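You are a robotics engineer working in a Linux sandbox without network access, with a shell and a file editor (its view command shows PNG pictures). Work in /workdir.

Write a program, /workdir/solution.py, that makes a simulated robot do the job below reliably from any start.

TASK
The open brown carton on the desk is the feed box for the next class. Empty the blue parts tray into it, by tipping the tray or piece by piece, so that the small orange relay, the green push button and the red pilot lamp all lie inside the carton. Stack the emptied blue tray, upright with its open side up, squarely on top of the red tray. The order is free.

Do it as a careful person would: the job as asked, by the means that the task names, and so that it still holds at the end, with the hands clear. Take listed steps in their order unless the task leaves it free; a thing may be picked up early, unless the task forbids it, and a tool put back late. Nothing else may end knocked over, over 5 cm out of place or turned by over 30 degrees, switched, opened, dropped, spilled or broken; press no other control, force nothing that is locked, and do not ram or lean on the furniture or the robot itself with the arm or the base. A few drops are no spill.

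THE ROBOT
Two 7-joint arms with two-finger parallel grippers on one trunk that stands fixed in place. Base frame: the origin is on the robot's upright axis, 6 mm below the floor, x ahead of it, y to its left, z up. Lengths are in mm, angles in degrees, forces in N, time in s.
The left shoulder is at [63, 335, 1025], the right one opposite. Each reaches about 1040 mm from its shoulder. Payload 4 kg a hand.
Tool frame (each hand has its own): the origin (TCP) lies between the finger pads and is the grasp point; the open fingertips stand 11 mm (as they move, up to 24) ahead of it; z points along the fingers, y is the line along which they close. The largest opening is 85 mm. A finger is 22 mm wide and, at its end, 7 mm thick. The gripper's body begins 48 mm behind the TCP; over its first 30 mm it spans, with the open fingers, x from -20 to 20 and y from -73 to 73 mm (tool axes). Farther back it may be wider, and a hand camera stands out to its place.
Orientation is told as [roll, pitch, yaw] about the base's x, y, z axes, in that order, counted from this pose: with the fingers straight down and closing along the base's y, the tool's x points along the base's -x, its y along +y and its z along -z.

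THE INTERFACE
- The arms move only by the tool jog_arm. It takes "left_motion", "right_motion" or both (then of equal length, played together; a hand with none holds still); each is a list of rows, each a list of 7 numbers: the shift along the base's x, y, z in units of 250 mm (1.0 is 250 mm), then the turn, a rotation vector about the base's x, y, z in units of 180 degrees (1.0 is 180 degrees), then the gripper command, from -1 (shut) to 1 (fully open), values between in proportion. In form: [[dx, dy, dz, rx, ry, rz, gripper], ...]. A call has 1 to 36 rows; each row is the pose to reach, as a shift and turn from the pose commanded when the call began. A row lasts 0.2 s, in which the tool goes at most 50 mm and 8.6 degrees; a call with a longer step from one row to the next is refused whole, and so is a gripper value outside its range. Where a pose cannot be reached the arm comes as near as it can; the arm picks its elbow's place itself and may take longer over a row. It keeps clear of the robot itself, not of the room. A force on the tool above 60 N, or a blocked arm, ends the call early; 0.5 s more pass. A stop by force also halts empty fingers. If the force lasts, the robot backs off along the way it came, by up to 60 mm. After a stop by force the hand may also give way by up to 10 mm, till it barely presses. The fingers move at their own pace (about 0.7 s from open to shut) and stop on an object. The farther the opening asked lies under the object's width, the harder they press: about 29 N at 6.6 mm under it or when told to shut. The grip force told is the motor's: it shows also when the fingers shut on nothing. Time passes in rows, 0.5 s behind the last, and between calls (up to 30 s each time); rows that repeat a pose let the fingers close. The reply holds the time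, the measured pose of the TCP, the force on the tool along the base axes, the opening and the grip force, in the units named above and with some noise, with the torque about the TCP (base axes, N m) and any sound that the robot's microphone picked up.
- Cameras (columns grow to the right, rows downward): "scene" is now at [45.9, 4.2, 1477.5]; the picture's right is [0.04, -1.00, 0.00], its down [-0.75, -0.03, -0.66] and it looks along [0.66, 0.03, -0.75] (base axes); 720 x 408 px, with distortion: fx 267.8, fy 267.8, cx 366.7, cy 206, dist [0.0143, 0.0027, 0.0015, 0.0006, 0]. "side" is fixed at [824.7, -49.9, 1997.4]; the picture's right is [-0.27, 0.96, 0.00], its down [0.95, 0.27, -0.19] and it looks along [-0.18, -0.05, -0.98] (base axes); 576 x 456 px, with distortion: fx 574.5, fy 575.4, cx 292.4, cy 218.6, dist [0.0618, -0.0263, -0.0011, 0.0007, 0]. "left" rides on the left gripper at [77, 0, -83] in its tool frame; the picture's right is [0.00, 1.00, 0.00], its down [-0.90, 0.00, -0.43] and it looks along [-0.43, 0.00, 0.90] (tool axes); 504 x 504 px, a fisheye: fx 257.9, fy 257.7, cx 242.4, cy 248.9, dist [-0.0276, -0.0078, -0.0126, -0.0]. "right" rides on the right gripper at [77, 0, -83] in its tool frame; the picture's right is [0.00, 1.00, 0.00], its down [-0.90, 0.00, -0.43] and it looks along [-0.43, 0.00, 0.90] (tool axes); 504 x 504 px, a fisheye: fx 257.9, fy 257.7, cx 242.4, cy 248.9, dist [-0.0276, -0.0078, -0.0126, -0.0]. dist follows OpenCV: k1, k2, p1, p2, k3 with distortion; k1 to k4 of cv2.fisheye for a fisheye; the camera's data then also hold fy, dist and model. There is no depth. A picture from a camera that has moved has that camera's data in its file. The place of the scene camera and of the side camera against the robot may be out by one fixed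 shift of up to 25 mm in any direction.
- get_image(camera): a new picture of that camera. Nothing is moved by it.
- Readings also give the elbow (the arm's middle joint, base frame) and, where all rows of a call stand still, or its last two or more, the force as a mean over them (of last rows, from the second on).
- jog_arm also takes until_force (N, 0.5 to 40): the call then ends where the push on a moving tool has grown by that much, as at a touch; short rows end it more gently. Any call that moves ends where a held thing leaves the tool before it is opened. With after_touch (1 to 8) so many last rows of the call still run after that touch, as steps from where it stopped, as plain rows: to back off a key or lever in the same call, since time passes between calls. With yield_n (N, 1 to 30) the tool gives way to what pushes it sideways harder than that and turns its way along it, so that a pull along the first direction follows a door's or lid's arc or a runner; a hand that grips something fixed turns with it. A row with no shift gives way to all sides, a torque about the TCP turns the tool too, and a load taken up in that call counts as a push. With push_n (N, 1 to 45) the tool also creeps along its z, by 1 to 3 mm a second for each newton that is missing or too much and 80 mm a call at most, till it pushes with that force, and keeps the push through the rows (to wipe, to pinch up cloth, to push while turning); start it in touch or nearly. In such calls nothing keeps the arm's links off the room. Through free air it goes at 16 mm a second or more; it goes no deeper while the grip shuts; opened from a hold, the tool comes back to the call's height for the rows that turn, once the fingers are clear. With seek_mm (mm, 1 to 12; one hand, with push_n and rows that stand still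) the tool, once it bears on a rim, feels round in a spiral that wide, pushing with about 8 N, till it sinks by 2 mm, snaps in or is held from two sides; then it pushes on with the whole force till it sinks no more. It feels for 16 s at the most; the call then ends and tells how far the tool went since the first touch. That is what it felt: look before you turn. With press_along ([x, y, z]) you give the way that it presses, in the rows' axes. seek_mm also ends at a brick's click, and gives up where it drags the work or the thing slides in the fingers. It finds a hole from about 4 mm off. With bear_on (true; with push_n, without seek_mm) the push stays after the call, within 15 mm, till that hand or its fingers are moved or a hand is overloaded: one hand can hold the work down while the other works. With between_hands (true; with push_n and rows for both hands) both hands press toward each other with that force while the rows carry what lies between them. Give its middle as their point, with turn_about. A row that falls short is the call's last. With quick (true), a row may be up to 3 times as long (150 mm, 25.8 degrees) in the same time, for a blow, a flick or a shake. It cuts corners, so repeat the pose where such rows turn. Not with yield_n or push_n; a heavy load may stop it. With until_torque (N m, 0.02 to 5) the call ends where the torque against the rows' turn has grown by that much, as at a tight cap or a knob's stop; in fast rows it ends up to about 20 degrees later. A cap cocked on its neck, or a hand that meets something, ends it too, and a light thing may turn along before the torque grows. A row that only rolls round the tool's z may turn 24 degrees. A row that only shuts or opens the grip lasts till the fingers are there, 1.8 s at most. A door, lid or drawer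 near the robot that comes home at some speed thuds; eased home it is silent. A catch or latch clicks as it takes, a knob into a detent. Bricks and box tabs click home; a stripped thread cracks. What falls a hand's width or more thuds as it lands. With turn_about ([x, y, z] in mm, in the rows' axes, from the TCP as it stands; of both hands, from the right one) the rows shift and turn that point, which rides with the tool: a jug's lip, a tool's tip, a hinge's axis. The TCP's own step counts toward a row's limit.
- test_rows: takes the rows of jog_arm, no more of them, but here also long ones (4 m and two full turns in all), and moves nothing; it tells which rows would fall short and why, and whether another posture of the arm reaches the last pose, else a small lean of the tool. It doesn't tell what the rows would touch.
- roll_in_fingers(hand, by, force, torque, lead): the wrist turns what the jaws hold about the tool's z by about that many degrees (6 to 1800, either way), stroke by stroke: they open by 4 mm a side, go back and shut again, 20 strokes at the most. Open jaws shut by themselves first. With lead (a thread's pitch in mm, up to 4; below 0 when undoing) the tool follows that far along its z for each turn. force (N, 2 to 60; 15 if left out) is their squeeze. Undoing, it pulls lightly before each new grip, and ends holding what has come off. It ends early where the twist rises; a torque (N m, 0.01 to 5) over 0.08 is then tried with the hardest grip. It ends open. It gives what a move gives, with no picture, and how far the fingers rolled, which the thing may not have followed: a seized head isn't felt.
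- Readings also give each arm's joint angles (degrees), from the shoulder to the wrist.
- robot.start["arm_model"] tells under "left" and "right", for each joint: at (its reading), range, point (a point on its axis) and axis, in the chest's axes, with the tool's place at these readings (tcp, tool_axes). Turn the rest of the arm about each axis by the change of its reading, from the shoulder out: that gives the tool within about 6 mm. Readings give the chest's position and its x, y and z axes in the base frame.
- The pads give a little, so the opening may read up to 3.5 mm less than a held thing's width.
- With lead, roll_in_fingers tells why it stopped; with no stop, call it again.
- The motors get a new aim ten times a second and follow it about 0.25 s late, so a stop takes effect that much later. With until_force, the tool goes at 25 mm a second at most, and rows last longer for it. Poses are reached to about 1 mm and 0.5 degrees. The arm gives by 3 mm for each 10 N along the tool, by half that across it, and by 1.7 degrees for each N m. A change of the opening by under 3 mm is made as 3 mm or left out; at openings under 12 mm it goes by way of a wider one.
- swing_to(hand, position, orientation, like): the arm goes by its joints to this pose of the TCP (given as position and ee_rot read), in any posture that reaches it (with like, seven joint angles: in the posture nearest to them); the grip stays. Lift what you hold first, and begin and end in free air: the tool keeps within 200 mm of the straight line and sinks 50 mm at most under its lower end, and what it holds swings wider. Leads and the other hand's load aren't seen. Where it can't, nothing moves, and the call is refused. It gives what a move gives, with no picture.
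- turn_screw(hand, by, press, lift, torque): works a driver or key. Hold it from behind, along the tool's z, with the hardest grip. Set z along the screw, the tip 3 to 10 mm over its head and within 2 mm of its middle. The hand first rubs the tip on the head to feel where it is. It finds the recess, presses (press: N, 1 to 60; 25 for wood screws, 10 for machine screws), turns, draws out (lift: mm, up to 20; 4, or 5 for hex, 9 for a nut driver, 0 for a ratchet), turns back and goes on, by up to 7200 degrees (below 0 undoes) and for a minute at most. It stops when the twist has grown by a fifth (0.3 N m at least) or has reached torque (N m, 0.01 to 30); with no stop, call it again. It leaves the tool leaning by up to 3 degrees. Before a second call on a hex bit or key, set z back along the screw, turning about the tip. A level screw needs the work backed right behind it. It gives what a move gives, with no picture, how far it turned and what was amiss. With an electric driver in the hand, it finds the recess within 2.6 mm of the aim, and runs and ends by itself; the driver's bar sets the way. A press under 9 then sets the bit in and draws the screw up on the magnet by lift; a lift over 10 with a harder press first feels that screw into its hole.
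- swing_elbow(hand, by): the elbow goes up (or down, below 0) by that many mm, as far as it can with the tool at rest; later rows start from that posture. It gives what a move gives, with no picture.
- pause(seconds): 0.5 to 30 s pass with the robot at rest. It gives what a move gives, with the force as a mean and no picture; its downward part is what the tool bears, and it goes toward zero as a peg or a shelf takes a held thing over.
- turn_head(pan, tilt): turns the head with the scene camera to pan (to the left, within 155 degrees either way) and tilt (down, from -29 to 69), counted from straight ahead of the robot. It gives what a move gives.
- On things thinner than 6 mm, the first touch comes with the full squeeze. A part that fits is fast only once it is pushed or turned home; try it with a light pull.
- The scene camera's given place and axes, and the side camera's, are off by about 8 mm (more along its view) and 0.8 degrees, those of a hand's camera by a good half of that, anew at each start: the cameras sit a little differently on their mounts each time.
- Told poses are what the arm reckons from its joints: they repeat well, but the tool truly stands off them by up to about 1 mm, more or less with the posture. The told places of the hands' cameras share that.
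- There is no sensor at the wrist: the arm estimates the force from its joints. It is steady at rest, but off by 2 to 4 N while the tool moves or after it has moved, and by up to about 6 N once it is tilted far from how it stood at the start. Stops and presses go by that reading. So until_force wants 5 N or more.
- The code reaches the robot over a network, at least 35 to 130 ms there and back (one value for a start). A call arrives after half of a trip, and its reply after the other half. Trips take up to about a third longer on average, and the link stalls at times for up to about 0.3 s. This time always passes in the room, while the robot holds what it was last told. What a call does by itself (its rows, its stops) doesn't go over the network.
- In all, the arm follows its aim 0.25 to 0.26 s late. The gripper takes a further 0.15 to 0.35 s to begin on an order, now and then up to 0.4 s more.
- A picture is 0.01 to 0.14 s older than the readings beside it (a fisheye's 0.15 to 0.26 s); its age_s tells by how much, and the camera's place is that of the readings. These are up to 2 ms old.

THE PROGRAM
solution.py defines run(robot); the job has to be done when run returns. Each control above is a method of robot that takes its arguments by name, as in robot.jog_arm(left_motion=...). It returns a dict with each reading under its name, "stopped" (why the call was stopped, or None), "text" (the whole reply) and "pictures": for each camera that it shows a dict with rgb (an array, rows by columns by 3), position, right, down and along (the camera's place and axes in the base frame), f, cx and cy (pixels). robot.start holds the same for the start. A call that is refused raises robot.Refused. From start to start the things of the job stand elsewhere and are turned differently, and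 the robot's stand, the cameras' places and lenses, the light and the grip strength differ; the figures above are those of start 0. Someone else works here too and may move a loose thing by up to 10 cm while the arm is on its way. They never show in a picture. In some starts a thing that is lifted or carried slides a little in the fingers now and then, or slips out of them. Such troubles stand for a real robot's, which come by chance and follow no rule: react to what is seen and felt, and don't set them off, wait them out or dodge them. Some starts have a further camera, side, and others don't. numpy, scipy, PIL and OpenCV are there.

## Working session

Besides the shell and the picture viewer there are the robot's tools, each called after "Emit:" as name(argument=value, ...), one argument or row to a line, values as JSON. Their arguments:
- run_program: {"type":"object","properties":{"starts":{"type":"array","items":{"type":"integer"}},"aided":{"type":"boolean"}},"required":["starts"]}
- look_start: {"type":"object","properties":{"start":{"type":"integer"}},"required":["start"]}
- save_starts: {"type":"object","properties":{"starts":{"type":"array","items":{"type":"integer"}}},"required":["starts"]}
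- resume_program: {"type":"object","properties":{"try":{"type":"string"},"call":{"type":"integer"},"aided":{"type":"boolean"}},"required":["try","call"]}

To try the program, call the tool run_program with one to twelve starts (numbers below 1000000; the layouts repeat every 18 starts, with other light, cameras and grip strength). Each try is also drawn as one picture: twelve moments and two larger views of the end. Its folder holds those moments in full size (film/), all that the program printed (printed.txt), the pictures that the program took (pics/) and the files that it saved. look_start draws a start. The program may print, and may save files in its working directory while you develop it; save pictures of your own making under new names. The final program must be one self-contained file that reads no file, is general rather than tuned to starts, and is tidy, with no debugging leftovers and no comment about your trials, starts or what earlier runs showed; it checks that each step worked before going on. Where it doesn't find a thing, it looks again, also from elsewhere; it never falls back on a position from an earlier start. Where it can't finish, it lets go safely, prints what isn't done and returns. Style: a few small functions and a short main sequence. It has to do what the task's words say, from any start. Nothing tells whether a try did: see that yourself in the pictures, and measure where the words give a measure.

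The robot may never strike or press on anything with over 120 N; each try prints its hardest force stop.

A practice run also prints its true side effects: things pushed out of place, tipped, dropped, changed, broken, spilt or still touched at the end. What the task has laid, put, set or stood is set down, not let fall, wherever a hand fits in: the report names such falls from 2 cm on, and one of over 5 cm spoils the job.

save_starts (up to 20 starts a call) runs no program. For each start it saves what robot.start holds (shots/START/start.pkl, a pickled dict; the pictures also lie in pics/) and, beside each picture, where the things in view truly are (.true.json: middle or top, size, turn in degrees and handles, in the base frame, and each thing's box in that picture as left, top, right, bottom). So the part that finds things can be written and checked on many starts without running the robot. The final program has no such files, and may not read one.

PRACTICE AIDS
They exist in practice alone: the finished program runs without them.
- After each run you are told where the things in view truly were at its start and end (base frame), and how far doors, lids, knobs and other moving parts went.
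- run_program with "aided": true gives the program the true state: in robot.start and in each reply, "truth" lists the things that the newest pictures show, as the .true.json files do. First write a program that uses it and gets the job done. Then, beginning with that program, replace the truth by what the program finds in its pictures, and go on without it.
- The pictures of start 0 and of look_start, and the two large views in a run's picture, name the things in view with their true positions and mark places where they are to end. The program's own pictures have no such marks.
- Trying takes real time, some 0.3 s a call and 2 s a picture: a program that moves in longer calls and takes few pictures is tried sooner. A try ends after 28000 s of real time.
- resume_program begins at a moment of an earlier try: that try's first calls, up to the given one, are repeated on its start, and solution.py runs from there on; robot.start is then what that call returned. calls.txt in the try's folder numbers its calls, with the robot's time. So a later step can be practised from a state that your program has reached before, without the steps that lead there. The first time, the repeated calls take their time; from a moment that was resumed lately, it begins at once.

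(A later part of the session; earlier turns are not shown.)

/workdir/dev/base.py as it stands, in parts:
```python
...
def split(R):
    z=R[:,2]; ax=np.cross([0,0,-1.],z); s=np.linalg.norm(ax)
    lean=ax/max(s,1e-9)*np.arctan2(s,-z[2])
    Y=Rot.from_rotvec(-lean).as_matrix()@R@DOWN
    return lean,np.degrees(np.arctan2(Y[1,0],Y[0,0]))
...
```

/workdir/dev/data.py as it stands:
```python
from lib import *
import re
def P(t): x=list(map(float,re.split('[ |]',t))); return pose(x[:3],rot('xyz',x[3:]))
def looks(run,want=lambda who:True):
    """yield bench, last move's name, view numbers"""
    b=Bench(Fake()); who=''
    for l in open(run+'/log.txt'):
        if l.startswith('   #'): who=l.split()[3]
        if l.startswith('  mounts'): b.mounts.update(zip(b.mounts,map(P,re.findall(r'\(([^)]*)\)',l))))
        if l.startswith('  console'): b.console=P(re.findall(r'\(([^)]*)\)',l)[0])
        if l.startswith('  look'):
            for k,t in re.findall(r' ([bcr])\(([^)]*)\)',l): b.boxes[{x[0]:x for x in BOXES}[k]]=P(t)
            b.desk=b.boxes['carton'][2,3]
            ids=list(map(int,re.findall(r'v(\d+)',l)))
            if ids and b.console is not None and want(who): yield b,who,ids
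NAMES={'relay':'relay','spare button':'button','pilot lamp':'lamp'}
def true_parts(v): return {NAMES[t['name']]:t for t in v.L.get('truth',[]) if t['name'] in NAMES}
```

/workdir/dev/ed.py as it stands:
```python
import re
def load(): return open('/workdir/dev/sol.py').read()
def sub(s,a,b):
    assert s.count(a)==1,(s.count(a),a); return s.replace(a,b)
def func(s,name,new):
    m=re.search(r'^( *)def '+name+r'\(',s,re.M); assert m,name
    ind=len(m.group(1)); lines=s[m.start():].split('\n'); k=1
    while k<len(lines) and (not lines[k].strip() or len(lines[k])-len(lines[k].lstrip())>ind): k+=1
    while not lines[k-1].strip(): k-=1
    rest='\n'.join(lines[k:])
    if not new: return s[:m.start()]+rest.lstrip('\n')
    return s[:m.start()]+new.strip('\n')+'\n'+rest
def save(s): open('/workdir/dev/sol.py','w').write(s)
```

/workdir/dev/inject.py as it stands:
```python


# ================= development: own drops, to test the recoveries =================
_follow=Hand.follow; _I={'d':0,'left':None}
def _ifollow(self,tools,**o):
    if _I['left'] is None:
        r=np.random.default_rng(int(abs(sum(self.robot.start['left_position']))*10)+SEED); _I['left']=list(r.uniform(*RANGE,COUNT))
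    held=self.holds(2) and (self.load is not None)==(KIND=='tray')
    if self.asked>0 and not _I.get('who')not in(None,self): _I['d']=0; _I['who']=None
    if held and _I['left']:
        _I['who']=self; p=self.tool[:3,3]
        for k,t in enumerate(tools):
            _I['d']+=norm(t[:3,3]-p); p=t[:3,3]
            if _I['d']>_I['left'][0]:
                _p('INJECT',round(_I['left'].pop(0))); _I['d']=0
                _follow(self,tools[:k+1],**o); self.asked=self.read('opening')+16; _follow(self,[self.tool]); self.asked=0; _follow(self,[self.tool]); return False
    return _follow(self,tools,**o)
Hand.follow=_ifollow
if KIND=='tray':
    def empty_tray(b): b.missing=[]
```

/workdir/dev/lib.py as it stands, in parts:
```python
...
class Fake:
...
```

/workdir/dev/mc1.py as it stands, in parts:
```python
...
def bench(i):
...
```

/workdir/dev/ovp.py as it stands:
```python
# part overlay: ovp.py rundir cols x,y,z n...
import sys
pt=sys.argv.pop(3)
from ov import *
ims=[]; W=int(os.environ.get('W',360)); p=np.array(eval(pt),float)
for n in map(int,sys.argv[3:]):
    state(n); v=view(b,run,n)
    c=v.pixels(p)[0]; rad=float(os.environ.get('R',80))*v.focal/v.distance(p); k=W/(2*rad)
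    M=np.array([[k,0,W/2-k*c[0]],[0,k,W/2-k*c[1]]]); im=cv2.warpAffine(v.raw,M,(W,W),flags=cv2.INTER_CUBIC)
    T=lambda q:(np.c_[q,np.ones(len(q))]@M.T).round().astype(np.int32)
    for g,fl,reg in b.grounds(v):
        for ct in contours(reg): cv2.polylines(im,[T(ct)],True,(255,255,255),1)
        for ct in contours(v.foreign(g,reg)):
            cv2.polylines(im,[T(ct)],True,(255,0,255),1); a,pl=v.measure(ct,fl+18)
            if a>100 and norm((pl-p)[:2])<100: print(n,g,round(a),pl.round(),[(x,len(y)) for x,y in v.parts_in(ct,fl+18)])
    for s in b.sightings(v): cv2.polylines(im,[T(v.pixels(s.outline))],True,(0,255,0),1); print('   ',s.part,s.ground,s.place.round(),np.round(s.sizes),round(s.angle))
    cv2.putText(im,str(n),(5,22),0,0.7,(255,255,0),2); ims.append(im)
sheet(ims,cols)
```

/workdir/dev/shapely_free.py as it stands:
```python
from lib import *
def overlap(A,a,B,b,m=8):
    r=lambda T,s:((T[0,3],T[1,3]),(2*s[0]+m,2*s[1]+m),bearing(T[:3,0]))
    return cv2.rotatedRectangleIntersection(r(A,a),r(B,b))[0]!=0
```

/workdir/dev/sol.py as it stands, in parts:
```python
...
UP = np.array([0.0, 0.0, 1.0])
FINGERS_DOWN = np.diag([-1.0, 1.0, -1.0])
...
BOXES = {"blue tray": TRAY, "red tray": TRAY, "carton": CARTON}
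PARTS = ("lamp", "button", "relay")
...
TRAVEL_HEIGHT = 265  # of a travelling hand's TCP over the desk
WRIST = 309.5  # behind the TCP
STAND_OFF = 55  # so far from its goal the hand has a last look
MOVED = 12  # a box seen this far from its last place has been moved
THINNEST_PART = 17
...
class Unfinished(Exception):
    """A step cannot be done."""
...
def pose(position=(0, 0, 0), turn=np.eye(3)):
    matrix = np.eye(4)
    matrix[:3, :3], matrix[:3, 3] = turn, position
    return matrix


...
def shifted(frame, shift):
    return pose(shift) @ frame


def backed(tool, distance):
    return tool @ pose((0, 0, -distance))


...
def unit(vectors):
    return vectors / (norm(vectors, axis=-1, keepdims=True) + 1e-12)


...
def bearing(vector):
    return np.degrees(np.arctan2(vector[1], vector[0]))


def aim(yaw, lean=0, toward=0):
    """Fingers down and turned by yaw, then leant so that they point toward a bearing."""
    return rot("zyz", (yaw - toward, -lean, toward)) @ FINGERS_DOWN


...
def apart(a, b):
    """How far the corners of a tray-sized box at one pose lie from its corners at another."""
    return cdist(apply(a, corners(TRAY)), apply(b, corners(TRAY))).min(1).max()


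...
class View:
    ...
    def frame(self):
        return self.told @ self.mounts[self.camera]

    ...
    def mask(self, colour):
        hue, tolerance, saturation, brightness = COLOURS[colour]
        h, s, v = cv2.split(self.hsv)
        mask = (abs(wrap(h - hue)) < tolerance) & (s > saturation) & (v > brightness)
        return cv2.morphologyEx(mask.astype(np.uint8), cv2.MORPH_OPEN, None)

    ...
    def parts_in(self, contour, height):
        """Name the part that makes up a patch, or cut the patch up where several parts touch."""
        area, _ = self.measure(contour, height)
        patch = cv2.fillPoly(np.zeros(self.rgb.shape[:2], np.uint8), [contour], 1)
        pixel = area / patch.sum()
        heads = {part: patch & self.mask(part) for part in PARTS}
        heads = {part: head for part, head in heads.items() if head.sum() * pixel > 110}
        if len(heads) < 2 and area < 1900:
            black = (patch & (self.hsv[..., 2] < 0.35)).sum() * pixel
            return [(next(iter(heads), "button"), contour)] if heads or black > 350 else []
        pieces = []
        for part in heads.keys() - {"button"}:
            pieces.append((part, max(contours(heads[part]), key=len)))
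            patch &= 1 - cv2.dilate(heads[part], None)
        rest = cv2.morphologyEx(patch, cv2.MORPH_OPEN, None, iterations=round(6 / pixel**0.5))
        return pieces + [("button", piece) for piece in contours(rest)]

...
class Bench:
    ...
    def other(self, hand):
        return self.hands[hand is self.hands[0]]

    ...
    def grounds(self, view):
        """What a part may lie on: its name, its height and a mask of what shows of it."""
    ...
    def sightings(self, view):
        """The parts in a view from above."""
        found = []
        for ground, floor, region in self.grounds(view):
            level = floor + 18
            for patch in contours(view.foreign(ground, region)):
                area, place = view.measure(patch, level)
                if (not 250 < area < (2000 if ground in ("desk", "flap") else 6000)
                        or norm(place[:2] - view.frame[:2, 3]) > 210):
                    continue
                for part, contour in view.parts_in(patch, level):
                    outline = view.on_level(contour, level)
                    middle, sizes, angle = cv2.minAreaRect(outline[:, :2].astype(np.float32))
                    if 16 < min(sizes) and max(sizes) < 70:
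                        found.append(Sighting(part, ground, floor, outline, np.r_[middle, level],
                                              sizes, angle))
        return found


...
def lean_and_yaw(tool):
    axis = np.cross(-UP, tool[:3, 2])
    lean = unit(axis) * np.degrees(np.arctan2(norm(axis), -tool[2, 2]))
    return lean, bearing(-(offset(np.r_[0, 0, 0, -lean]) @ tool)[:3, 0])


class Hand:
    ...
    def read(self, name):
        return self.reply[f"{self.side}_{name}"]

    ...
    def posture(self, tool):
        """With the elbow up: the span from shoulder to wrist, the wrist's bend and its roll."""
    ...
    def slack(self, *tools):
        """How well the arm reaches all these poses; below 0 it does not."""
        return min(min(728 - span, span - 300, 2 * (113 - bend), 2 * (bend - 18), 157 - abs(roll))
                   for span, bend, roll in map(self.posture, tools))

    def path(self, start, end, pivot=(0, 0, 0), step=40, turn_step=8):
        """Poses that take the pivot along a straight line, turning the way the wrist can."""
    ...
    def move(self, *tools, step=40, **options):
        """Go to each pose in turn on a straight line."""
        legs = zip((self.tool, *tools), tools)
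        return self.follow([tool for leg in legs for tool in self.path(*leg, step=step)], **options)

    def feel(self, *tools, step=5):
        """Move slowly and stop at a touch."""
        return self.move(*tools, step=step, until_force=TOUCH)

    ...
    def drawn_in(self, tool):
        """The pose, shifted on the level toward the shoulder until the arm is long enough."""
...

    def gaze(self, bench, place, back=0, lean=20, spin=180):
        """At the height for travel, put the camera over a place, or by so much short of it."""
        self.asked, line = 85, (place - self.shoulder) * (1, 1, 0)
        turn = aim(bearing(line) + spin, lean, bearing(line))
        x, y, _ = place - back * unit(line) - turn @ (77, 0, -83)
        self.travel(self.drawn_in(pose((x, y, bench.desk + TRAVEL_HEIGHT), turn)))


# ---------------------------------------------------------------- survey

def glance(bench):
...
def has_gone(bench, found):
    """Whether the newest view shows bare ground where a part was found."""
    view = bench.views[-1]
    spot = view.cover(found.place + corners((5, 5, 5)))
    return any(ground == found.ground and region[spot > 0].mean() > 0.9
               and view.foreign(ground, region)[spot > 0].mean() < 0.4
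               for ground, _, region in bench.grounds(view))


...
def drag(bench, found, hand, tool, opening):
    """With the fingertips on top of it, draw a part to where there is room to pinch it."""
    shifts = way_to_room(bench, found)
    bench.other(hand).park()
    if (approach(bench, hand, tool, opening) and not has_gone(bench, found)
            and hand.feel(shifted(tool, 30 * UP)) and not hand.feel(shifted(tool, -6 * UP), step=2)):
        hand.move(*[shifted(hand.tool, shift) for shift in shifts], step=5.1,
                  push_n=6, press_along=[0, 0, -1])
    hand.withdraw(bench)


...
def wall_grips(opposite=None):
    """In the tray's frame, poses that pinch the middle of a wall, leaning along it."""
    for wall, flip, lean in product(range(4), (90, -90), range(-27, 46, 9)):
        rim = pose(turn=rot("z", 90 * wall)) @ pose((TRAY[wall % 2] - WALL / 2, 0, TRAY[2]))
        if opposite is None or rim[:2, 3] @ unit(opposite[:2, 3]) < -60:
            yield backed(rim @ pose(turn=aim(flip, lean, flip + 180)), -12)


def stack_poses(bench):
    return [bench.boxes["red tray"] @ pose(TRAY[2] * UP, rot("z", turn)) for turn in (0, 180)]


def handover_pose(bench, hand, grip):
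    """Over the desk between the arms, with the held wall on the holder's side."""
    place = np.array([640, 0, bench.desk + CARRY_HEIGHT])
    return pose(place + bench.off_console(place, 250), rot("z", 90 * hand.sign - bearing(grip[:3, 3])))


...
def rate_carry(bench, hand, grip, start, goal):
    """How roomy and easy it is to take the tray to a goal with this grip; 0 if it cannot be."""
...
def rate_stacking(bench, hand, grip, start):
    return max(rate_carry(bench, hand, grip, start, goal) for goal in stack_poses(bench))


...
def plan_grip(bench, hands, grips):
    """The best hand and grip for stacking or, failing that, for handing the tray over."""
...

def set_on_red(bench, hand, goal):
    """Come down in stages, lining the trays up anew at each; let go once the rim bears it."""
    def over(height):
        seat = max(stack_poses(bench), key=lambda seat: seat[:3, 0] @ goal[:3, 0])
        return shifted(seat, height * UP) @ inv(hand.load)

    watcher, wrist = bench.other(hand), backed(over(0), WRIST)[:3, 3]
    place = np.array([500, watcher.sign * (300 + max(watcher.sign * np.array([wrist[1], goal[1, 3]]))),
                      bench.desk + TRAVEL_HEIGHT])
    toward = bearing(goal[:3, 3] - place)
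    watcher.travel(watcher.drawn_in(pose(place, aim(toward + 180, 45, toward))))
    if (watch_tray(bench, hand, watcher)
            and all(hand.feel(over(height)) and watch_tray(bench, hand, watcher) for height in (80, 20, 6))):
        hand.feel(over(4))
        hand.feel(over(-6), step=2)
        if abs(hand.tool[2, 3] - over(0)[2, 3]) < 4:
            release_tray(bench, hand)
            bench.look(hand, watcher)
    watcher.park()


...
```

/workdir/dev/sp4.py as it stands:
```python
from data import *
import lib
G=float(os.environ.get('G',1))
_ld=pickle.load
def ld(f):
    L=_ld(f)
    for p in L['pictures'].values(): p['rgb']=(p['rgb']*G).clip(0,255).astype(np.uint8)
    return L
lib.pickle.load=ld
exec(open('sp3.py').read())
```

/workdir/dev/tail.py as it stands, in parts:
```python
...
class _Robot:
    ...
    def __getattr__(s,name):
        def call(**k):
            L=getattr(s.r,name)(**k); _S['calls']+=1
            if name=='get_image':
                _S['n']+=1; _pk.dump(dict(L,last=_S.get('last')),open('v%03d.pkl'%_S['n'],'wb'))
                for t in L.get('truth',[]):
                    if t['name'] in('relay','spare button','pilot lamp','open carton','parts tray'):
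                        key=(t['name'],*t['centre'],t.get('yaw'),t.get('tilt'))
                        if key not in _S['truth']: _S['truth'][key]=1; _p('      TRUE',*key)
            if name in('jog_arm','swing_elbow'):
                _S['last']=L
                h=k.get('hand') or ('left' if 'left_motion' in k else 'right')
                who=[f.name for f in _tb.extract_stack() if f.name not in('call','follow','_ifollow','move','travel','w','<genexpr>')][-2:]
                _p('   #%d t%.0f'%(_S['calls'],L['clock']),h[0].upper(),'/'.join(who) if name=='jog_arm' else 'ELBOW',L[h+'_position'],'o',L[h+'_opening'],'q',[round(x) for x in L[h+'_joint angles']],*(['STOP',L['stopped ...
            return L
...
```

```bash
cd /workdir/dev; R=110 python ovp.py 015_start19 4 720,28,824 31 45 79 143; cp ../pics/e1.png ../pics/e2.png;  R=110 python ovp.py 015_start17 2 719,-211,826 175 244; python - <<'E'
import cv2,numpy as np
a=cv2.imread('/workdir/pics/e2.png'); b=cv2.imread('/workdir/pics/e1.png'); S=np.zeros((720,1440,3),np.uint8); S[:360]=a; S[360:,:720]=b; cv2.imwrite('/workdir/pics/e1.png',S)
E
```

```text
31 blue tray 1201 [688. 114. 832.] [('relay', 89)]
31 blue tray 1328 [754.  96. 832.] [('button', 100)]
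31 desk 1098 [710.  35. 828.] [('lamp', 119)]
    relay blue tray [688. 115. 832.] [38. 32.] 85
    button blue tray [756.  98. 832.] [46. 34.] 89
45 carton 439 [665. -41. 832.] []
45 carton 379 [790. -27. 832.] []
45 blue tray 1209 [754.  98. 832.] [('button', 93)]
45 desk 2685 [711.  43. 828.] [('lamp', 46), ('button', 134)]
    relay carton [740. -75. 832.] [21. 37.] 70
    button blue tray [755. 101. 832.] [43. 34.] 88
79 carton 1164 [763. -58. 832.] [('relay', 167)]
79 blue tray 1358 [765.  88. 832.] [('button', 104)]
79 desk 1945 [716.  37. 828.] [('lamp', 42), ('button', 99)]
    button blue tray [764.  90. 832.] [47. 34.] 84
    button desk [707.  42. 828.] [29. 46.] 73
143 carton 1355 [760. -54. 832.] [('relay', 189)]
143 blue tray 1383 [782.  75. 832.] [('button', 107)]
143 desk 1943 [730.  28. 828.] [('lamp', 40), ('button', 54), ('button', 77)]
    button blue tray [783.  78. 832.] [46. 36.] 87
    button desk [761.  24. 828.] [25. 33.] 71
175 carton 101 [ 688. -179.  830.] []
175 desk 813 [ 719. -215.  826.] [('button', 84)]
    button desk [ 719. -211.  826.] [24. 54.] 81
244 desk 679 [ 723. -214.  826.] [('button', 75)]
    button desk [ 723. -217.  826.] [51. 20.] 14
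```

View /workdir/pics/e1.png

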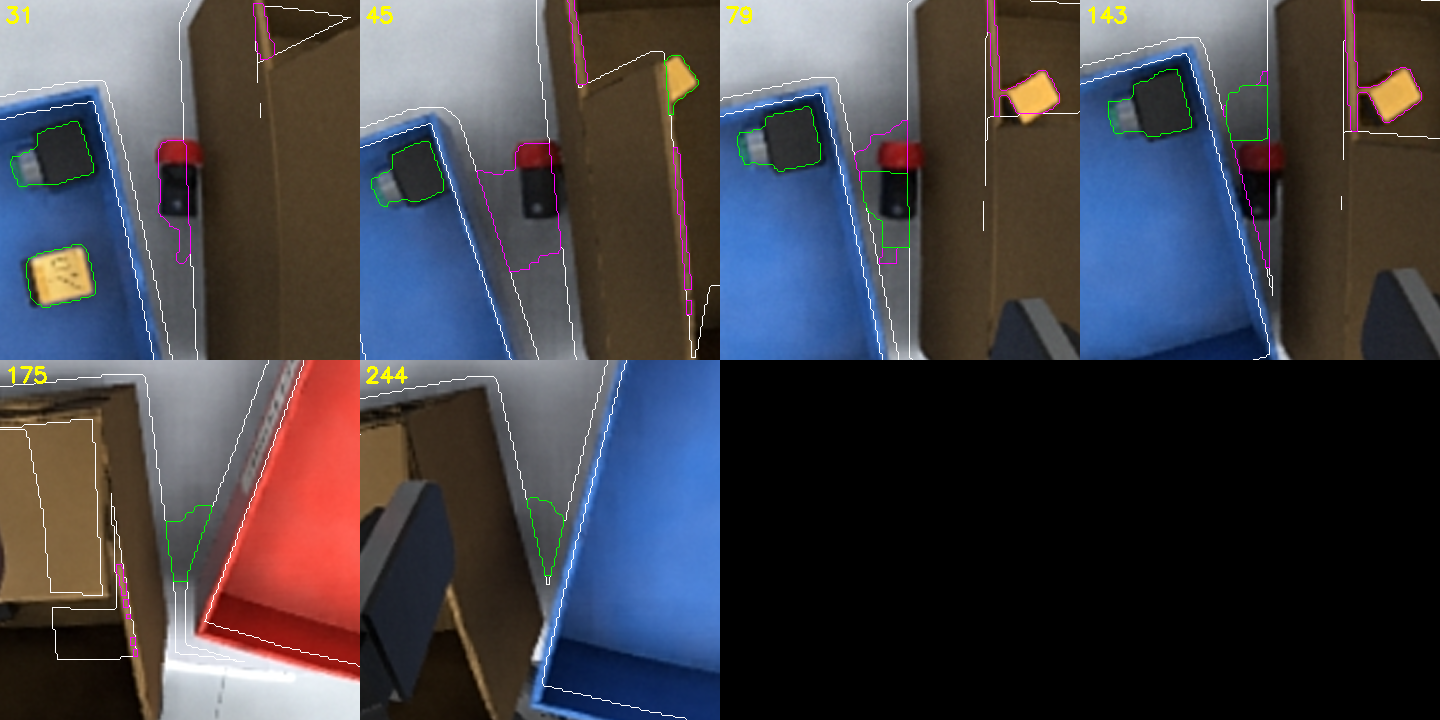

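```bash
cd /workdir/dev; python - <<'E'
from ed import *
s=load()
s=func(s,'foreign','''
    def foreign(self, ground, floor, region):
        """A mask of what does not look like the ground in a region."""
        def smooth(image, operation, radius):
            steps = max(1, round(radius * self.focal / (self.frame[2, 3] - floor)))
            return cv2.morphologyEx(image, operation, None, iterations=steps)

        brightness = self.hsv[..., 2]
        if ground == "desk":
            dark = brightness < np.minimum(0.4, 0.6 * smooth(brightness, cv2.MORPH_CLOSE, 25))
            odd = smooth(dark | sum(map(self.mask, PARTS)).clip(max=1), cv2.MORPH_CLOSE, 3)
        elif ground in ("carton", "flap"):
            light = brightness > 1.3 * np.percentile(brightness[region > 0], 80)
            odd = smooth(light | 1 - self.mask("carton"), cv2.MORPH_OPEN, 4)
        else:
            odd = smooth(region & 1 - self.mask(ground), cv2.MORPH_CLOSE, 1)
        return smooth(odd & region, cv2.MORPH_OPEN, 1)
''')
s=sub(s,'view.foreign(ground, region)):','view.foreign(ground, floor, region)):')
s=sub(s,'view.foreign(ground, region)[spot','view.foreign(ground, floor, region)[spot')
s=sub(s,'for ground, _, region in bench.grounds(view))','for ground, floor, region in bench.grounds(view))')
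save(s)
E
sed -i 's/v.foreign(g,reg)/v.foreign(g,fl,reg)/' ovp.py
(G=1 python sp4.py '01[3-6]*' > /tmp/g1 &  G=1.15 python sp4.py '01[56]*' >/tmp/g2 & wait); for f in /tmp/g1 /tmp/g2; do echo $f; wc -l $f; tail -32 $f | cut -c1-200; done
```

```text
/tmp/g1
6 /tmp/g1
015_start17 238 ('FALSE', 'button', 'desk', [715.0, -213.0, 826.0], [26.0, 20.0])
015_start19 159 ('MISS', 'lamp', [720.0, 27.0, 824.0])
015_start19 167 ('MISS', 'lamp', [720.0, 27.0, 824.0])
lamp 32 [ 1.4 32.  33.6  0. ] [ 7.7 34.3 47.6 39.4]
button 95 [ 2.1 29.5 45.   0. ] [ 6.4 41.2 50.6 13.3]
relay 30 [ 2.7 31.7 38.1 -0.3] [ 5.3 33.4 39.8  3.4]
/tmp/g2
7 /tmp/g2
015_start17 238 ('FALSE', 'button', 'carton', [723.0, -161.0, 830.0], [22.0, 18.0])
015_start19 159 ('MISS', 'lamp', [720.0, 27.0, 824.0])
015_start19 167 ('MISS', 'lamp', [720.0, 27.0, 824.0])
015_start28 75 ('FALSE', 'button', 'carton', [550.0, -183.0, 838.0], [22.0, 24.0])
lamp 20 [ 2.3 31.5 45.7  0. ] [ 7.7 34.3 47.6 11.7]
button 68 [ 2.8 33.4 45.9  0. ] [ 6.4 41.2 50.6  6.4]
relay 18 [ 3.1 29.6 34.5 -0.9] [ 6.  33.1 39.1 18.9]
```

```bash
cd /workdir/dev; python - <<'E'
from ed import *
s=load()
s=sub(s,'''        if len(heads) < 2 and area < 1900:
            black = (patch & (self.hsv[..., 2] < 0.35)).sum() * pixel
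            return [(next(iter(heads), "button"), contour)] if heads or black > 350 else []
''','''        if not heads and (patch & (self.hsv[..., 2] < 0.33)).sum() * pixel < 350:
            return []
        if len(heads) < 2 and area < 1900:
            return [(next(iter(heads), "button"), contour)]
''')
save(s)
E
cd ../runs; python - <<'E'
import re,glob
for f in sorted(glob.glob('01[3-6]*/log.txt')):
    prev={}; n=0
    for l in open(f):
        m=re.match(r'   #(\d+) t\d+ (\w) (\S+) (\[[^]]*\]) o \S+ q (\[[^]]*\])(.*)',l)
        if not m: continue
        q=eval(m[5]); bad=abs(q[4])>65 or q[5]<15 or abs(q[6])>165
        if bad and n<5:
            if n==0: print(f, '\n   prev',prev.get(m[2]))
            print('   ',m[1],m[2],m[3],m[4],q,m[6][:100]); n+=1
        prev[m[2]]=(m[1],m[3],m[4],q)
E
sed -n 12,24p 014_start17/log.txt | cut -c1-150
```

```text
013_start14/log.txt 
   prev ('177', 'park/park', '[399.8, 450.2, 1129.6]', [13, -2, 35, 93, -3, 79, 23])
    211 L carry_tray/set_on_red [450.2, 13.0, 1077.8] [34, 7, 21, 120, -78, 46, 110] 
    252 L carry_tray/set_on_red [450.1, -76.3, 1077.7] [31, 10, -2, 115, -81, 26, 100] 
    261 L carry_tray/set_on_red [450.2, -74.1, 1077.7] [22, 11, -11, 115, -80, 24, 99] 
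    302 L carry_tray/set_on_red [450.6, -71.8, 1077.7] [15, 11, -19, 115, -78, 23, 99] 
    311 L carry_tray/set_on_red [450.3, -75.0, 1077.8] [15, 12, -20, 115, -81, 21, 101] 
013_start15/log.txt 
   prev ('106', 'park/park', '[400.5, 450.0, 1130.3]', [-6, -1, 17, 93, -4, 79, 23])
    122 L carry_tray/set_on_red [449.9, -130.9, 1077.0] [27, 15, -24, 111, -35, 1, 42] 
013_start3/log.txt 
   prev ('106', 'park/park', '[400.6, 450.1, 1130.3]', [10, -2, 33, 93, -3, 79, 23])
    123 L carry_tray/set_on_red [449.8, -82.2, 1078.3] [28, 11, -6, 115, -82, 24, 100] 
013_start7/log.txt 
   prev ('122', 'park/park', '[400.0, 449.5, 1129.9]', [-11, -1, 11, 93, -3, 78, 22])
    138 L carry_tray/set_on_red [450.1, -76.1, 1079.8] [35, 8, -11, 118, -15, 0, 16] 
014_start11/log.txt 
   prev ('136', 'carry_tray/park', '[399.6, 449.7, 1129.5]', [4, -1, 26, 93, -3, 79, 23])
    141 L carry_tray/set_on_red [450.7, 4.9, 1079.3] [40, 1, 7, 126, -97, 10, 104] 
014_start16/log.txt 
   prev ('136', 'carry_tray/park', '[400.2, 449.4, 1129.5]', [17, -2, 39, 94, -3, 78, 23])
    141 L carry_tray/set_on_red [450.2, -66.6, 1075.2] [47, 7, 6, 120, -104, 8, 109] 
014_start17/log.txt 
   prev ('136', 'carry_tray/park', '[400.1, 449.6, 1130.2]', [61, -10, 73, 94, 7, 79, 12])
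    141 L carry_tray/set_on_red [435.6, 107.4, 1090.0] [-106, -63, -42, 118, -84, 117, -175]  NOTE left hand out of reach, approached as far as the arm can: row 33 (row 33: joint 6, 7 at its en
    142 L carry_tray/set_on_red [434.4, 107.1, 1090.2] [-107, -64, -41, 118, -85, 118, -175]  NOTE left hand out of reach, approached as far as the arm can: row 1 (row 1: joint 6, 7 at its end 
    165 L set_on_red/park [434.4, 107.2, 1090.3] [-107, -64, -41, 118, -85, 118, -175]  NOTE left hand out of reach, approached as far as the arm can: row 1 (row 1: joint 6, 7 at its end 
    166 L run/withdraw [405.9, 129.8, 1131.7] [-100, -54, -38, 116, -76, 113, -175] 
    167 L run/feel [406.3, 138.3, 1130.6] [-104, -56, -36, 116, -76, 117, -175]  NOTE left hand out of reach, approached as far as the arm can: row 3 (row 3: joint 6, 7 at its end 
014_start2/log.txt 
   prev ('136', 'carry_tray/park', '[399.2, 450.4, 1129.8]', [7, -2, 29, 93, -3, 79, 23])
    141 L carry_tray/set_on_red [450.4, -18.0, 1078.9] [43, 3, 9, 124, -97, 12, 105] 
016_start19/log.txt 
   prev ('60', 'pick/withdraw', '[682.5, 206.7, 1074.8]', [10, 54, -8, 15, 7, 111, 82])
    61 L move_part/stow [643.1, 281.0, 912.8] [1, 28, -5, 119, -10, -12, 13] 
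    62 L stow/grip [643.1, 281.0, 912.8] [1, 28, -5, 119, -10, -12, 13] 
    122 L move_part/stow [656.6, 298.1, 913.4] [4, 28, 2, 111, -19, 3, 11] 
    123 L stow/grip [656.6, 298.1, 913.4] [4, 28, 2, 111, -19, 3, 11] 
    188 L move_part/stow [636.0, 118.2, 913.4] [20, 30, 1, 109, -11, 2, 30] 
016_start35/log.txt 
   prev ('104', 'pick/withdraw', '[790.8, 321.7, 1071.4]', [5, 47, -8, 37, 25, 76, 137])
    105 L move_part/stow [799.8, 410.9, 909.0] [-3, 43, 5, 84, -15, 12, 27] 
    106 L stow/grip [799.8, 410.9, 909.0] [-3, 43, 5, 84, -15, 12, 27] 
    216 L move_part/stow [713.1, 234.9, 908.1] [4, 36, -7, 107, -20, -10, -12] 
    217 L stow/grip [713.1, 234.9, 908.1] [4, 36, -7, 107, -20, -9, -12] 
    218 L stow/withdraw [673.6, 240.7, 986.1] [8, 23, 0, 110, -159, -1, -145] 
   #11 t31 L survey/gaze [691.2, 228.7, 1100.7] o 85.2 q [32, 31, 42, 66, -27, 66, 16]
   #13 t35 L survey/park [399.3, 450.0, 1130.2] o 85.2 q [27, -3, 49, 94, -2, 79, 22]
   #14 t38 R survey/gaze [663.0, -364.2, 1100.8] o 85.2 q [2, 40, 16, 40, -11, 97, 102]
   #16 t46 R survey/gaze [604.2, -214.1, 1101.2] o 85.2 q [72, 10, 64, 108, -11, 23, -89]
   #18 t50 R survey/gaze [706.1, -283.8, 1102.1] o 85.2 q [19, 30, 28, 64, -18, 65, 11]
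   #20 t53 R survey/park [399.5, -450.4, 1129.8] o 85.2 q [14, -2, 36, 94, -3, 79, 23]
  look [] None b(766.4 318.0 808.1|-0.0 0.0 90.1) 1/1.00/0.00 c(701.5 -84.6 808.1|-0.0 0.0 105.0) 1/1.00/0.00 r(790.2 -339.9 808.1|-0.0 -0.0 -11.7) 1/
  mounts (-6.7 10.5 -5.6|-0.1 0.2 0.3) (1.8 -3.9 0.2|-0.1 0.1 0.6) (-1.5 0.7 2.6|0.1 0.3 0.1)
  console (998.0 0.0 808.1|0.0 0.0 0.0) 998
survey -> None 9s
   #22 t64 L look_down/gaze [723.1, 318.7, 1073.5] o 85.2 q [20, 39, 45, 56, -33, 75, 17]
  look [v10 v11] 0.86 b(765.7 318.5 808.1|0.0 -0.0 90.1) 321/0.99/0.00 c(701.3 -84.7 808.1|-0.0 0.0 104.8) 259/1.00/0.00 r(790.1 -340.1 808.1|-0.0 -0.
   #25 t66 L look_down/gaze [720.9, 389.1, 1072.9] o 85.2 q [15, 39, 46, 57, -32, 74, 18]
```

```bash
cd /workdir/dev; cat mc2.py; cat > bend.py <<'E'
from data import *
seen=set()
class H(Hand):
    tool=None
    def travel(s,t):
        P=s.path(s.tool,t); po=np.array([s.posture(p) for p in P]); s.out.append('%d/%d/%d'%(po[:,0].min(),po[:,1].min(),abs(po[:,2]).max())); s.tool=t; return True
for run in sorted(glob.glob('/workdir/runs/01[0-6]*')):
    k=int(run.split('start')[1])%18
    if k in seen: continue
    seen.add(k); b,_,_=next(looks(run)); out=[]
    for side in('left','right'):
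        hand=H(Fake(),side); hand.tool=hand.rest; hand.out=out
        place=min((box[:3,3] for box in b.boxes.values()),key=lambda p:-hand.sign*p[1]); place=.75*place+.25*b.boxes['carton'][:3,3]
        b.desk+=25
        for back,lean,spin in ((130,5,90),(230,45,270),(40,25,180)): hand.gaze(b,place,back,lean,spin*hand.sign)
        b.desk-=25; out.append('|')
    print(k,*out,[b.boxes[n][:2,3].round().tolist() for n in BOXES])
E
python bend.py
```

```text
# Monte-Carlo of tray + release planners with displaced boxes
from mc1 import *
from shapely_free import overlap
res=Counter(); t0=time.time()
for k in range(int(sys.argv[2])):
    b,L=bench(k%18); moved=[]
    if k>=18:
      for name in [['blue tray'],['red tray'],['carton'],['blue tray','red tray']][(k//18)%4]:
        for _ in range(200):
            a=rng.uniform(0,2*np.pi); d=rng.uniform(50,100); T=shifted(b.boxes[name],(d*np.cos(a),d*np.sin(a),0))@pose(turn=rot('z',rng.uniform(-15,15)))
            c=apply(inv(b.console)@T,corners(BOXES[name]))[:,0]
            if c.max()<-10 and c.min()>-400 and not any(overlap(T,BOXES[name],b.boxes[o],BOXES[o]) for o in BOXES if o!=name):
                b.boxes[name]=T; moved.append(name[0]); break
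    rel=[h.side[0] for h in b.hands if plan_release(b,h) is not None]
    start=dict(b.boxes)
    try:
        h,g=plan_grip(b,b.hands,wall_grips()); tray=b.boxes['blue tray']
        if max(rate_carry(b,h,g,tray,goal) for goal in stack_poses(b)): r='direct '+h.side
        else:
            b.boxes['blue tray']=tray=handover_pose(b,h,g); h.load=inv(g); h2,g2=plan_grip(b,[b.other(h)],wall_grips(g))
            r=('handover ' if max(rate_carry(b,h2,g2,tray,goal) for goal in stack_poses(b)) else 'STUCK after handover ')+h.side+(" long" if abs(g[1,3])>60 else "")
    except Unfinished as e: r='FAIL '+str(e)
    res[r]+=1; res['rel '+''.join(rel)]+=1
    if r[0] in 'SF' or 'l' not in rel: print(k%18,moved,r,rel,*[fmt(start[n]) for n in BOXES],flush=True)
print(res,(time.time()-t0)/(k+1))
0 594/82/97 447/24/120 459/26/108 | 597/82/98 401/25/127 412/27/114 | [[753.0, 190.0], [707.0, -448.0], [705.0, -120.0]]
1 590/81/98 408/24/126 419/26/113 | 576/81/100 355/29/136 364/30/123 | [[696.0, 204.0], [615.0, -450.0], [689.0, -64.0]]
2 588/81/99 373/28/132 384/28/119 | 595/82/98 407/25/126 418/27/113 | [[649.0, 354.0], [715.0, -318.0], [695.0, 39.0]]
10 587/81/98 405/24/126 416/26/114 | 595/82/98 399/25/127 410/26/115 | [[693.0, 182.0], [728.0, -353.0], [646.0, -104.0]]
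3 591/82/96 513/26/112 525/29/102 | 599/82/98 405/25/126 416/27/114 | [[775.0, 33.0], [677.0, -548.0], [762.0, -251.0]]
4 595/82/97 444/23/121 456/25/109 | 595/82/99 382/24/131 393/25/118 | [[763.0, 236.0], [669.0, -467.0], [752.0, -66.0]]
5 595/82/97 431/22/123 442/24/111 | 588/81/99 364/25/134 375/26/121 | [[771.0, 229.0], [665.0, -427.0], [666.0, -37.0]]
6 568/81/100 352/32/136 362/32/123 | 589/82/99 379/27/130 389/28/118 | [[612.0, 328.0], [680.0, -325.0], [620.0, -25.0]]
7 585/81/99 375/28/131 385/29/118 | 596/82/98 414/25/124 425/27/112 | [[638.0, 313.0], [732.0, -375.0], [708.0, -33.0]]
8 593/81/98 410/22/127 422/24/114 | 593/81/98 391/23/130 402/24/117 | [[713.0, 247.0], [693.0, -304.0], [731.0, -54.0]]
9 595/82/98 419/23/125 431/24/112 | 595/82/98 388/24/130 399/25/117 | [[750.0, 283.0], [705.0, -426.0], [690.0, -34.0]]
11 589/81/99 382/27/130 392/28/117 | 595/82/98 423/25/123 435/26/111 | [[662.0, 301.0], [746.0, -297.0], [692.0, 22.0]]
12 586/81/98 424/25/123 436/26/111 | 564/81/100 348/32/137 357/32/124 | [[687.0, 111.0], [596.0, -480.0], [640.0, -196.0]]
13 595/82/97 454/25/118 466/27/107 | 600/82/97 445/25/120 456/27/108 | [[749.0, 186.0], [778.0, -433.0], [734.0, -134.0]]
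14 588/81/98 430/24/122 441/26/110 | 584/81/100 361/29/134 371/30/121 | [[706.0, 121.0], [638.0, -462.0], [638.0, -198.0]]
15 587/81/98 403/25/126 414/26/114 | 592/82/99 372/27/132 383/28/119 | [[679.0, 192.0], [663.0, -432.0], [661.0, -139.0]]
16 596/82/97 445/24/121 456/26/109 | 595/82/98 398/25/127 409/26/115 | [[772.0, 262.0], [704.0, -367.0], [720.0, -87.0]]
17 596/82/97 431/24/123 443/25/111 | 598/82/97 440/23/121 451/25/109 | [[765.0, 318.0], [790.0, -340.0], [701.0, -85.0]]
```

```bash
cd /workdir/dev; python - <<'E'
from ed import *
s=load()
s=sub(s,'''WRIST = 309.5  # behind the TCP
''','''WRIST = 309.5  # behind the TCP
EASY_JOINTS = [-30, 15, 0, 75, 0, 85, 30]  # elbow up, wrist bent down, far from all limits
''')
s=func(s,'travel','''
    def untwist(self):
        """If the wrist has flipped over or wound up, swing the arm to rest; tell whether it did."""
        *_, twist, bend, roll = self.read("joint angles")
        if abs(twist) < 110 and bend > 0 and abs(roll) < 173:
            return False
        turn = Rotation.from_matrix(self.rest[:3, :3] @ FINGERS_DOWN).as_euler("xyz", degrees=True)
        self.reply = self.robot.swing_to(hand=self.side, position=self.rest[:3, 3].tolist(),
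                                         orientation=turn.tolist(), like=EASY_JOINTS)
        return True

    def travel(self, tool):
        """Move through free air, and bring the elbow back on top if it has wandered sideways."""
        arrived = self.move(tool)
        if self.untwist():
            arrived = self.move(tool)
        sideways = unit(np.cross(UP, backed(self.tool, WRIST)[:3, 3] - self.shoulder))
        if abs((self.read("elbow") - self.shoulder) @ sideways) > 40:
            with suppress(self.robot.Refused):
                self.reply = self.robot.swing_elbow(hand=self.side, by=200)
        return arrived
''')
s=func(s,'gaze','''
    def gaze(self, bench, place, back=0, lean=20, spin=180):
        """At the height for travel, put the camera over a place, or by so much short of it."""
        self.asked, line = 85, (place - self.shoulder) * (1, 1, 0)
        turn = aim(bearing(line) + spin, lean, bearing(line))
        x, y, _ = place - back * unit(line) - turn @ (77, 0, -83)
        tool = self.drawn_in(pose((x, y, bench.desk + TRAVEL_HEIGHT), turn))
        if not (self.travel(tool) or self.travel(tool) or apart(self.tool, tool) < 80):
            raise Unfinished(f"the {self.side} arm does not get to where it has to look")
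''')
s=sub(s,'''def set_on_red(bench, hand, goal):''','''def stand_by(bench, watcher, goal, wrist):
    """Bring the free hand to where it sees the goal from the side, clear of the other's wrist."""
    y = watcher.sign * (300 + max(watcher.sign * wrist[1], watcher.sign * goal[1, 3]))
    for x, lean in product((500, 540, 580, 620), (45, 38)):
        place = np.array([x, y, bench.desk + TRAVEL_HEIGHT])
        toward = bearing(goal[:3, 3] - place)
        tool = watcher.drawn_in(pose(place, aim(toward + 180, lean, toward)))
        if watcher.slack(*watcher.path(watcher.tool, tool)) > 15:
            watcher.travel(tool)
            return


def set_on_red(bench, hand, goal):''')
s=sub(s,'''    watcher, wrist = bench.other(hand), backed(over(0), WRIST)[:3, 3]
    place = np.array([500, watcher.sign * (300 + max(watcher.sign * np.array([wrist[1], goal[1, 3]]))),
                      bench.desk + TRAVEL_HEIGHT])
    toward = bearing(goal[:3, 3] - place)
    watcher.travel(watcher.drawn_in(pose(place, aim(toward + 180, 45, toward))))
''','''    watcher = bench.other(hand)
    stand_by(bench, watcher, goal, backed(over(0), WRIST)[:3, 3])
''')
save(s)
E
cat > bend2.py <<'E'
from data import *
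seen=set()
class H(Hand):
    tool=None
    def travel(s,t):
        P=s.path(s.tool,t); po=np.array([s.posture(p) for p in P]); s.out.append('%s l%d %d-%d/%d/%d'%(t[:2,3].round(),round(norm(lean_and_yaw(t)[0])),po[:,0].min(),po[:,0].max(),po[:,1].min(),abs(po[:,2]).max())); s.tool=t; return True
for run in sorted(glob.glob('/workdir/runs/01[0-6]*')):
    k=int(run.split('start')[1])%18
    if k in seen: continue
    seen.add(k); b,_,_=next(looks(run)); out=[]
    h,g=plan_grip(b,b.hands,wall_grips()); tray=b.boxes['blue tray']
    if not rate_stacking(b,h,g,tray):
        b.boxes['blue tray']=tray=handover_pose(b,h,g); h,g=plan_grip(b,[b.other(h)],wall_grips(g))
    goal=max(stack_poses(b),key=lambda G:rate_carry(b,h,g,tray,G))
    w=H(Fake(),b.other(h).side); w.tool=w.rest; w.out=out
    stand_by(b,w,goal,backed(goal@g,WRIST)[:3,3])
    print(k,h.side,*out,goal[:2,3].round())
E
python bend2.py
```

```text
0 right [500.  58.] l45 454-584/48/87 [ 707. -448.]
1 right [ 500. -150.] l45 501-582/34/59 [ 615. -450.]
2 right [500. -18.] l45 448-580/27/57 [ 715. -318.]
10 right [500.  29.] l45 439-581/36/75 [ 728. -353.]
3 right [500. -82.] l45 490-583/38/69 [ 677. -548.]
4 right [ 500. -167.] l45 487-581/25/40 [ 669. -467.]
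5 right [ 500. -127.] l45 479-581/26/51 [ 665. -427.]
6 right [500. -25.] l45 458-581/31/64 [ 680. -325.]
7 right [500. -75.] l38 489-580/34/32 [ 732. -375.]
8 right [500.  -4.] l45 439-580/29/69 [ 693. -304.]
9 right [ 500. -126.] l38 495-580/34/32 [ 705. -426.]
11 right [500.   7.] l45 434-579/26/55 [ 746. -297.]
12 right [ 500. -180.] l45 512-583/37/58 [ 596. -480.]
13 right [ 500. -133.] l38 495-580/35/32 [ 778. -433.]
14 right [500.  13.] l45 478-585/50/87 [ 638. -462.]
15 right [ 500. -132.] l45 486-581/28/48 [ 663. -432.]
16 right [500. -67.] l38 489-580/34/34 [ 704. -367.]
17 right [500. -40.] l38 473-579/30/32 [ 790. -340.]
```

```bash
cd /workdir/runs; grep -nE 'drag|has_gone|TRUE spare' 016_start35/log.txt | grep -B2 -A2 drag | cut -c1-200 | head -60
```

```text
141:has_gone S(button blue tray [747.  412.5] [46. 33.] 52) -> False 0s
151:      TRUE spare button 726.0 370.0 826.0 -170.0 90
161:   #133 t281 L drag/approach [704.6, 371.0, 1071.7] o 0.0 q [-6, 54, -14, 16, 12, 108, 122]
165:has_gone S(button blue tray [725.2 372.5] [28. 46.] 4) -> False 0s
166:   #139 t292 L drag/feel [726.6, 372.6, 892.0] o 0.0 q [-9, 57, -15, 44, 13, 78, 118]
167:   #140 t296 L drag/feel [727.3, 372.4, 867.1] o 0.0 q [-9, 58, -15, 46, 13, 75, 118] STOP stopped in row 18 (left hand): the force on the tool changed by as much as was asked; the commanded pose 
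168:   #142 t300 L move_part/drag [755.4, 365.5, 866.8] o 0.0 q [-7, 63, -14, 35, 13, 80, 118]
169:   #143 t303 L drag/withdraw [703.3, 362.3, 1066.8] o 0.0 q [-5, 53, -14, 20, 12, 106, 120]
170:drag S(button blue tray [725.2 372.5] [28. 46.] 4) left (726.5 372.5 861.8|-1.7 -1.0 60.0) 0 -> None 1s
172:      TRUE spare button 754.0 363.0 826.0 -170.0 90
184:has_gone S(button blue tray [754.  364.9] [28. 46.] 4) -> False 0s
--
221:has_gone S(button blue tray [733.2 347.1] [46. 33.] 47) -> False 0s
227:      TRUE spare button 767.0 344.0 823.0 -156.0 90
234:   #195 t399 L drag/approach [741.7, 341.5, 1071.1] o 0.0 q [-3, 56, -14, 12, 13, 104, 119]
238:has_gone S(button blue tray [766.2 340.8] [33. 46.] 10) -> False 0s
239:   #201 t410 L drag/feel [769.3, 341.7, 892.5] o 0.0 q [-6, 59, -15, 41, 14, 73, 116]
240:   #202 t415 L drag/feel [769.1, 341.5, 861.8] o 0.0 q [-6, 60, -15, 44, 14, 69, 116]
241:   #203 t418 L drag/withdraw [741.0, 341.8, 1066.5] o 0.0 q [-3, 54, -15, 17, 13, 101, 119]
242:drag S(button blue tray [766.2 340.8] [33. 46.] 10) left (769.2 341.9 862.4|-6.9 -4.0 60.2) 0 -> None 1s
244:      TRUE spare button 766.0 344.0 823.0 -156.0 90
254:has_gone S(button blue tray [766.2 341.3] [33. 47.] 11) -> False 0s
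--
295:has_gone S(button blue tray [730.6 296.6] [45. 33.] 37) -> False 0s
305:      TRUE spare button 787.0 248.0 823.0 120.0 90
315:   #260 t549 L drag/approach [736.7, 252.6, 1071.8] o 0.0 q [4, 57, -33, 12, -149, -105, -100]
319:has_gone S(button blue tray [782.7 248.2] [34. 46.] 56) -> False 0s
320:   #266 t560 L drag/feel [784.2, 248.5, 892.0] o 0.0 q [0, 66, -34, 30, -146, -81, -106]
321:   #267 t564 L drag/feel [784.6, 248.3, 861.2] o 0.0 q [-2, 66, -34, 36, -146, -76, -108]
322:   #268 t568 L drag/withdraw [737.4, 252.9, 1067.1] o 0.0 q [2, 56, -34, 17, -149, -102, -102]
323:drag S(button blue tray [782.7 248.2] [34. 46.] 56) left (784.3 248.2 862.2|-8.0 0.0 90.0) 0 -> None 1s
325:      TRUE spare button 786.0 248.0 823.0 119.0 90
338:has_gone S(button blue tray [781.7 248. ] [34. 47.] 55) -> False 0s
--
385:has_gone S(button blue tray [809.1 244. ] [47. 29.] 68) -> False 0s
395:      TRUE spare button 782.0 258.0 823.0 108.0 90
404:   #332 t676 L drag/approach [737.3, 261.8, 1071.8] o 0.0 q [2, 57, -36, 14, -147, -104, -71]
408:has_gone S(button blue tray [777.  257.9] [34. 46.] 73) -> False 0s
409:   #338 t686 L drag/feel [780.1, 259.3, 891.7] o 0.0 q [-3, 64, -36, 34, -146, -79, -77]
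410:   #339 t691 L drag/feel [780.4, 258.4, 861.7] o 0.0 q [-3, 65, -35, 38, -146, -75, -78]
411:   #340 t694 L drag/withdraw [736.8, 262.0, 1066.8] o 0.0 q [1, 56, -38, 17, -145, -102, -71]
412:drag S(button blue tray [777.  257.9] [34. 46.] 73) left (780.0 259.1 862.4|-6.9 -4.0 60.2) 0 -> None 1s
414:      TRUE spare button 781.0 258.0 823.0 107.0 90
426:has_gone S(button blue tray [777.  258.2] [34. 46.] 72) -> False 0s
432:      TRUE spare button 743.0 232.0 823.0 -109.0 90
442:   #363 t728 L drag/approach [698.2, 236.2, 1071.4] o 0.0 q [4, 56, -38, 16, -147, -109, -74]
446:has_gone S(button blue tray [743.4 229.3] [35. 46.] 70) -> False 0s
447:   #369 t739 L drag/feel [745.1, 229.4, 892.1] o 0.0 q [0, 64, -36, 33, -147, -86, -79]
448:   #370 t744 L drag/feel [744.9, 229.4, 860.9] o 0.0 q [-1, 66, -36, 37, -146, -82, -80]
449:   #371 t747 L drag/withdraw [698.2, 235.3, 1067.0] o 0.0 q [4, 56, -38, 17, -146, -108, -75]
450:drag S(button blue tray [743.4 229.3] [35. 46.] 70) left (744.6 229.3 861.8|-1.7 -1.0 60.0) 0 -> None 1s
452:      TRUE spare button 744.0 233.0 823.0 -109.0 90
461:   #378 t757 L drag/approach [699.0, 236.4, 1071.4] o 0.0 q [5, 56, -34, 14, -150, -110, -103]
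465:has_gone S(button blue tray [744.6 229.5] [35. 46.] 70) -> False 0s
466:   #384 t768 L drag/feel [745.7, 229.9, 891.9] o 0.0 q [1, 65, -35, 32, -148, -87, -108]
467:   #385 t773 L drag/feel [746.2, 229.2, 861.0] o 0.0 q [0, 65, -33, 36, -150, -81, -109]
468:   #386 t776 L drag/withdraw [699.6, 235.5, 1065.9] o 0.0 q [3, 55, -36, 18, -149, -107, -104]
469:drag S(button blue tray [744.6 229.5] [35. 46.] 70) left (745.8 229.5 861.8|-2.0 0.0 90.0) 0 -> None 1s
479:   #393 t786 L drag/approach [698.5, 236.3, 1071.4] o 0.0 q [4, 56, -34, 16, -150, -109, -103]
483:has_gone S(button blue tray [743.7 230. ] [35. 46.] 68) -> False 0s
```

```bash
cd /workdir/dev; python - <<'E'
from ed import *
s=load()
s=sub(s,'not hand.feel(shifted(tool, -6 * UP), step=2)','not hand.feel(shifted(tool, -14 * UP), step=2)')
save(s)
t=open('tail.py').read()
t=t.replace("if name in('jog_arm','swing_elbow'):","if name in('jog_arm','swing_elbow','swing_to'):").replace("else 'ELBOW'","else 'ELBOW' if name=='swing_elbow' else 'SWING'")
open('tail.py','w').write(t)
E
(cat sol.py tail.py; echo "KIND,RANGE,COUNT,SEED='tray',(230,400),1,0"; cat inject.py) > ../solution.py; python -c "import ast;ast.parse(open('/workdir/solution.py').read())"
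```

```text
(no output)
```

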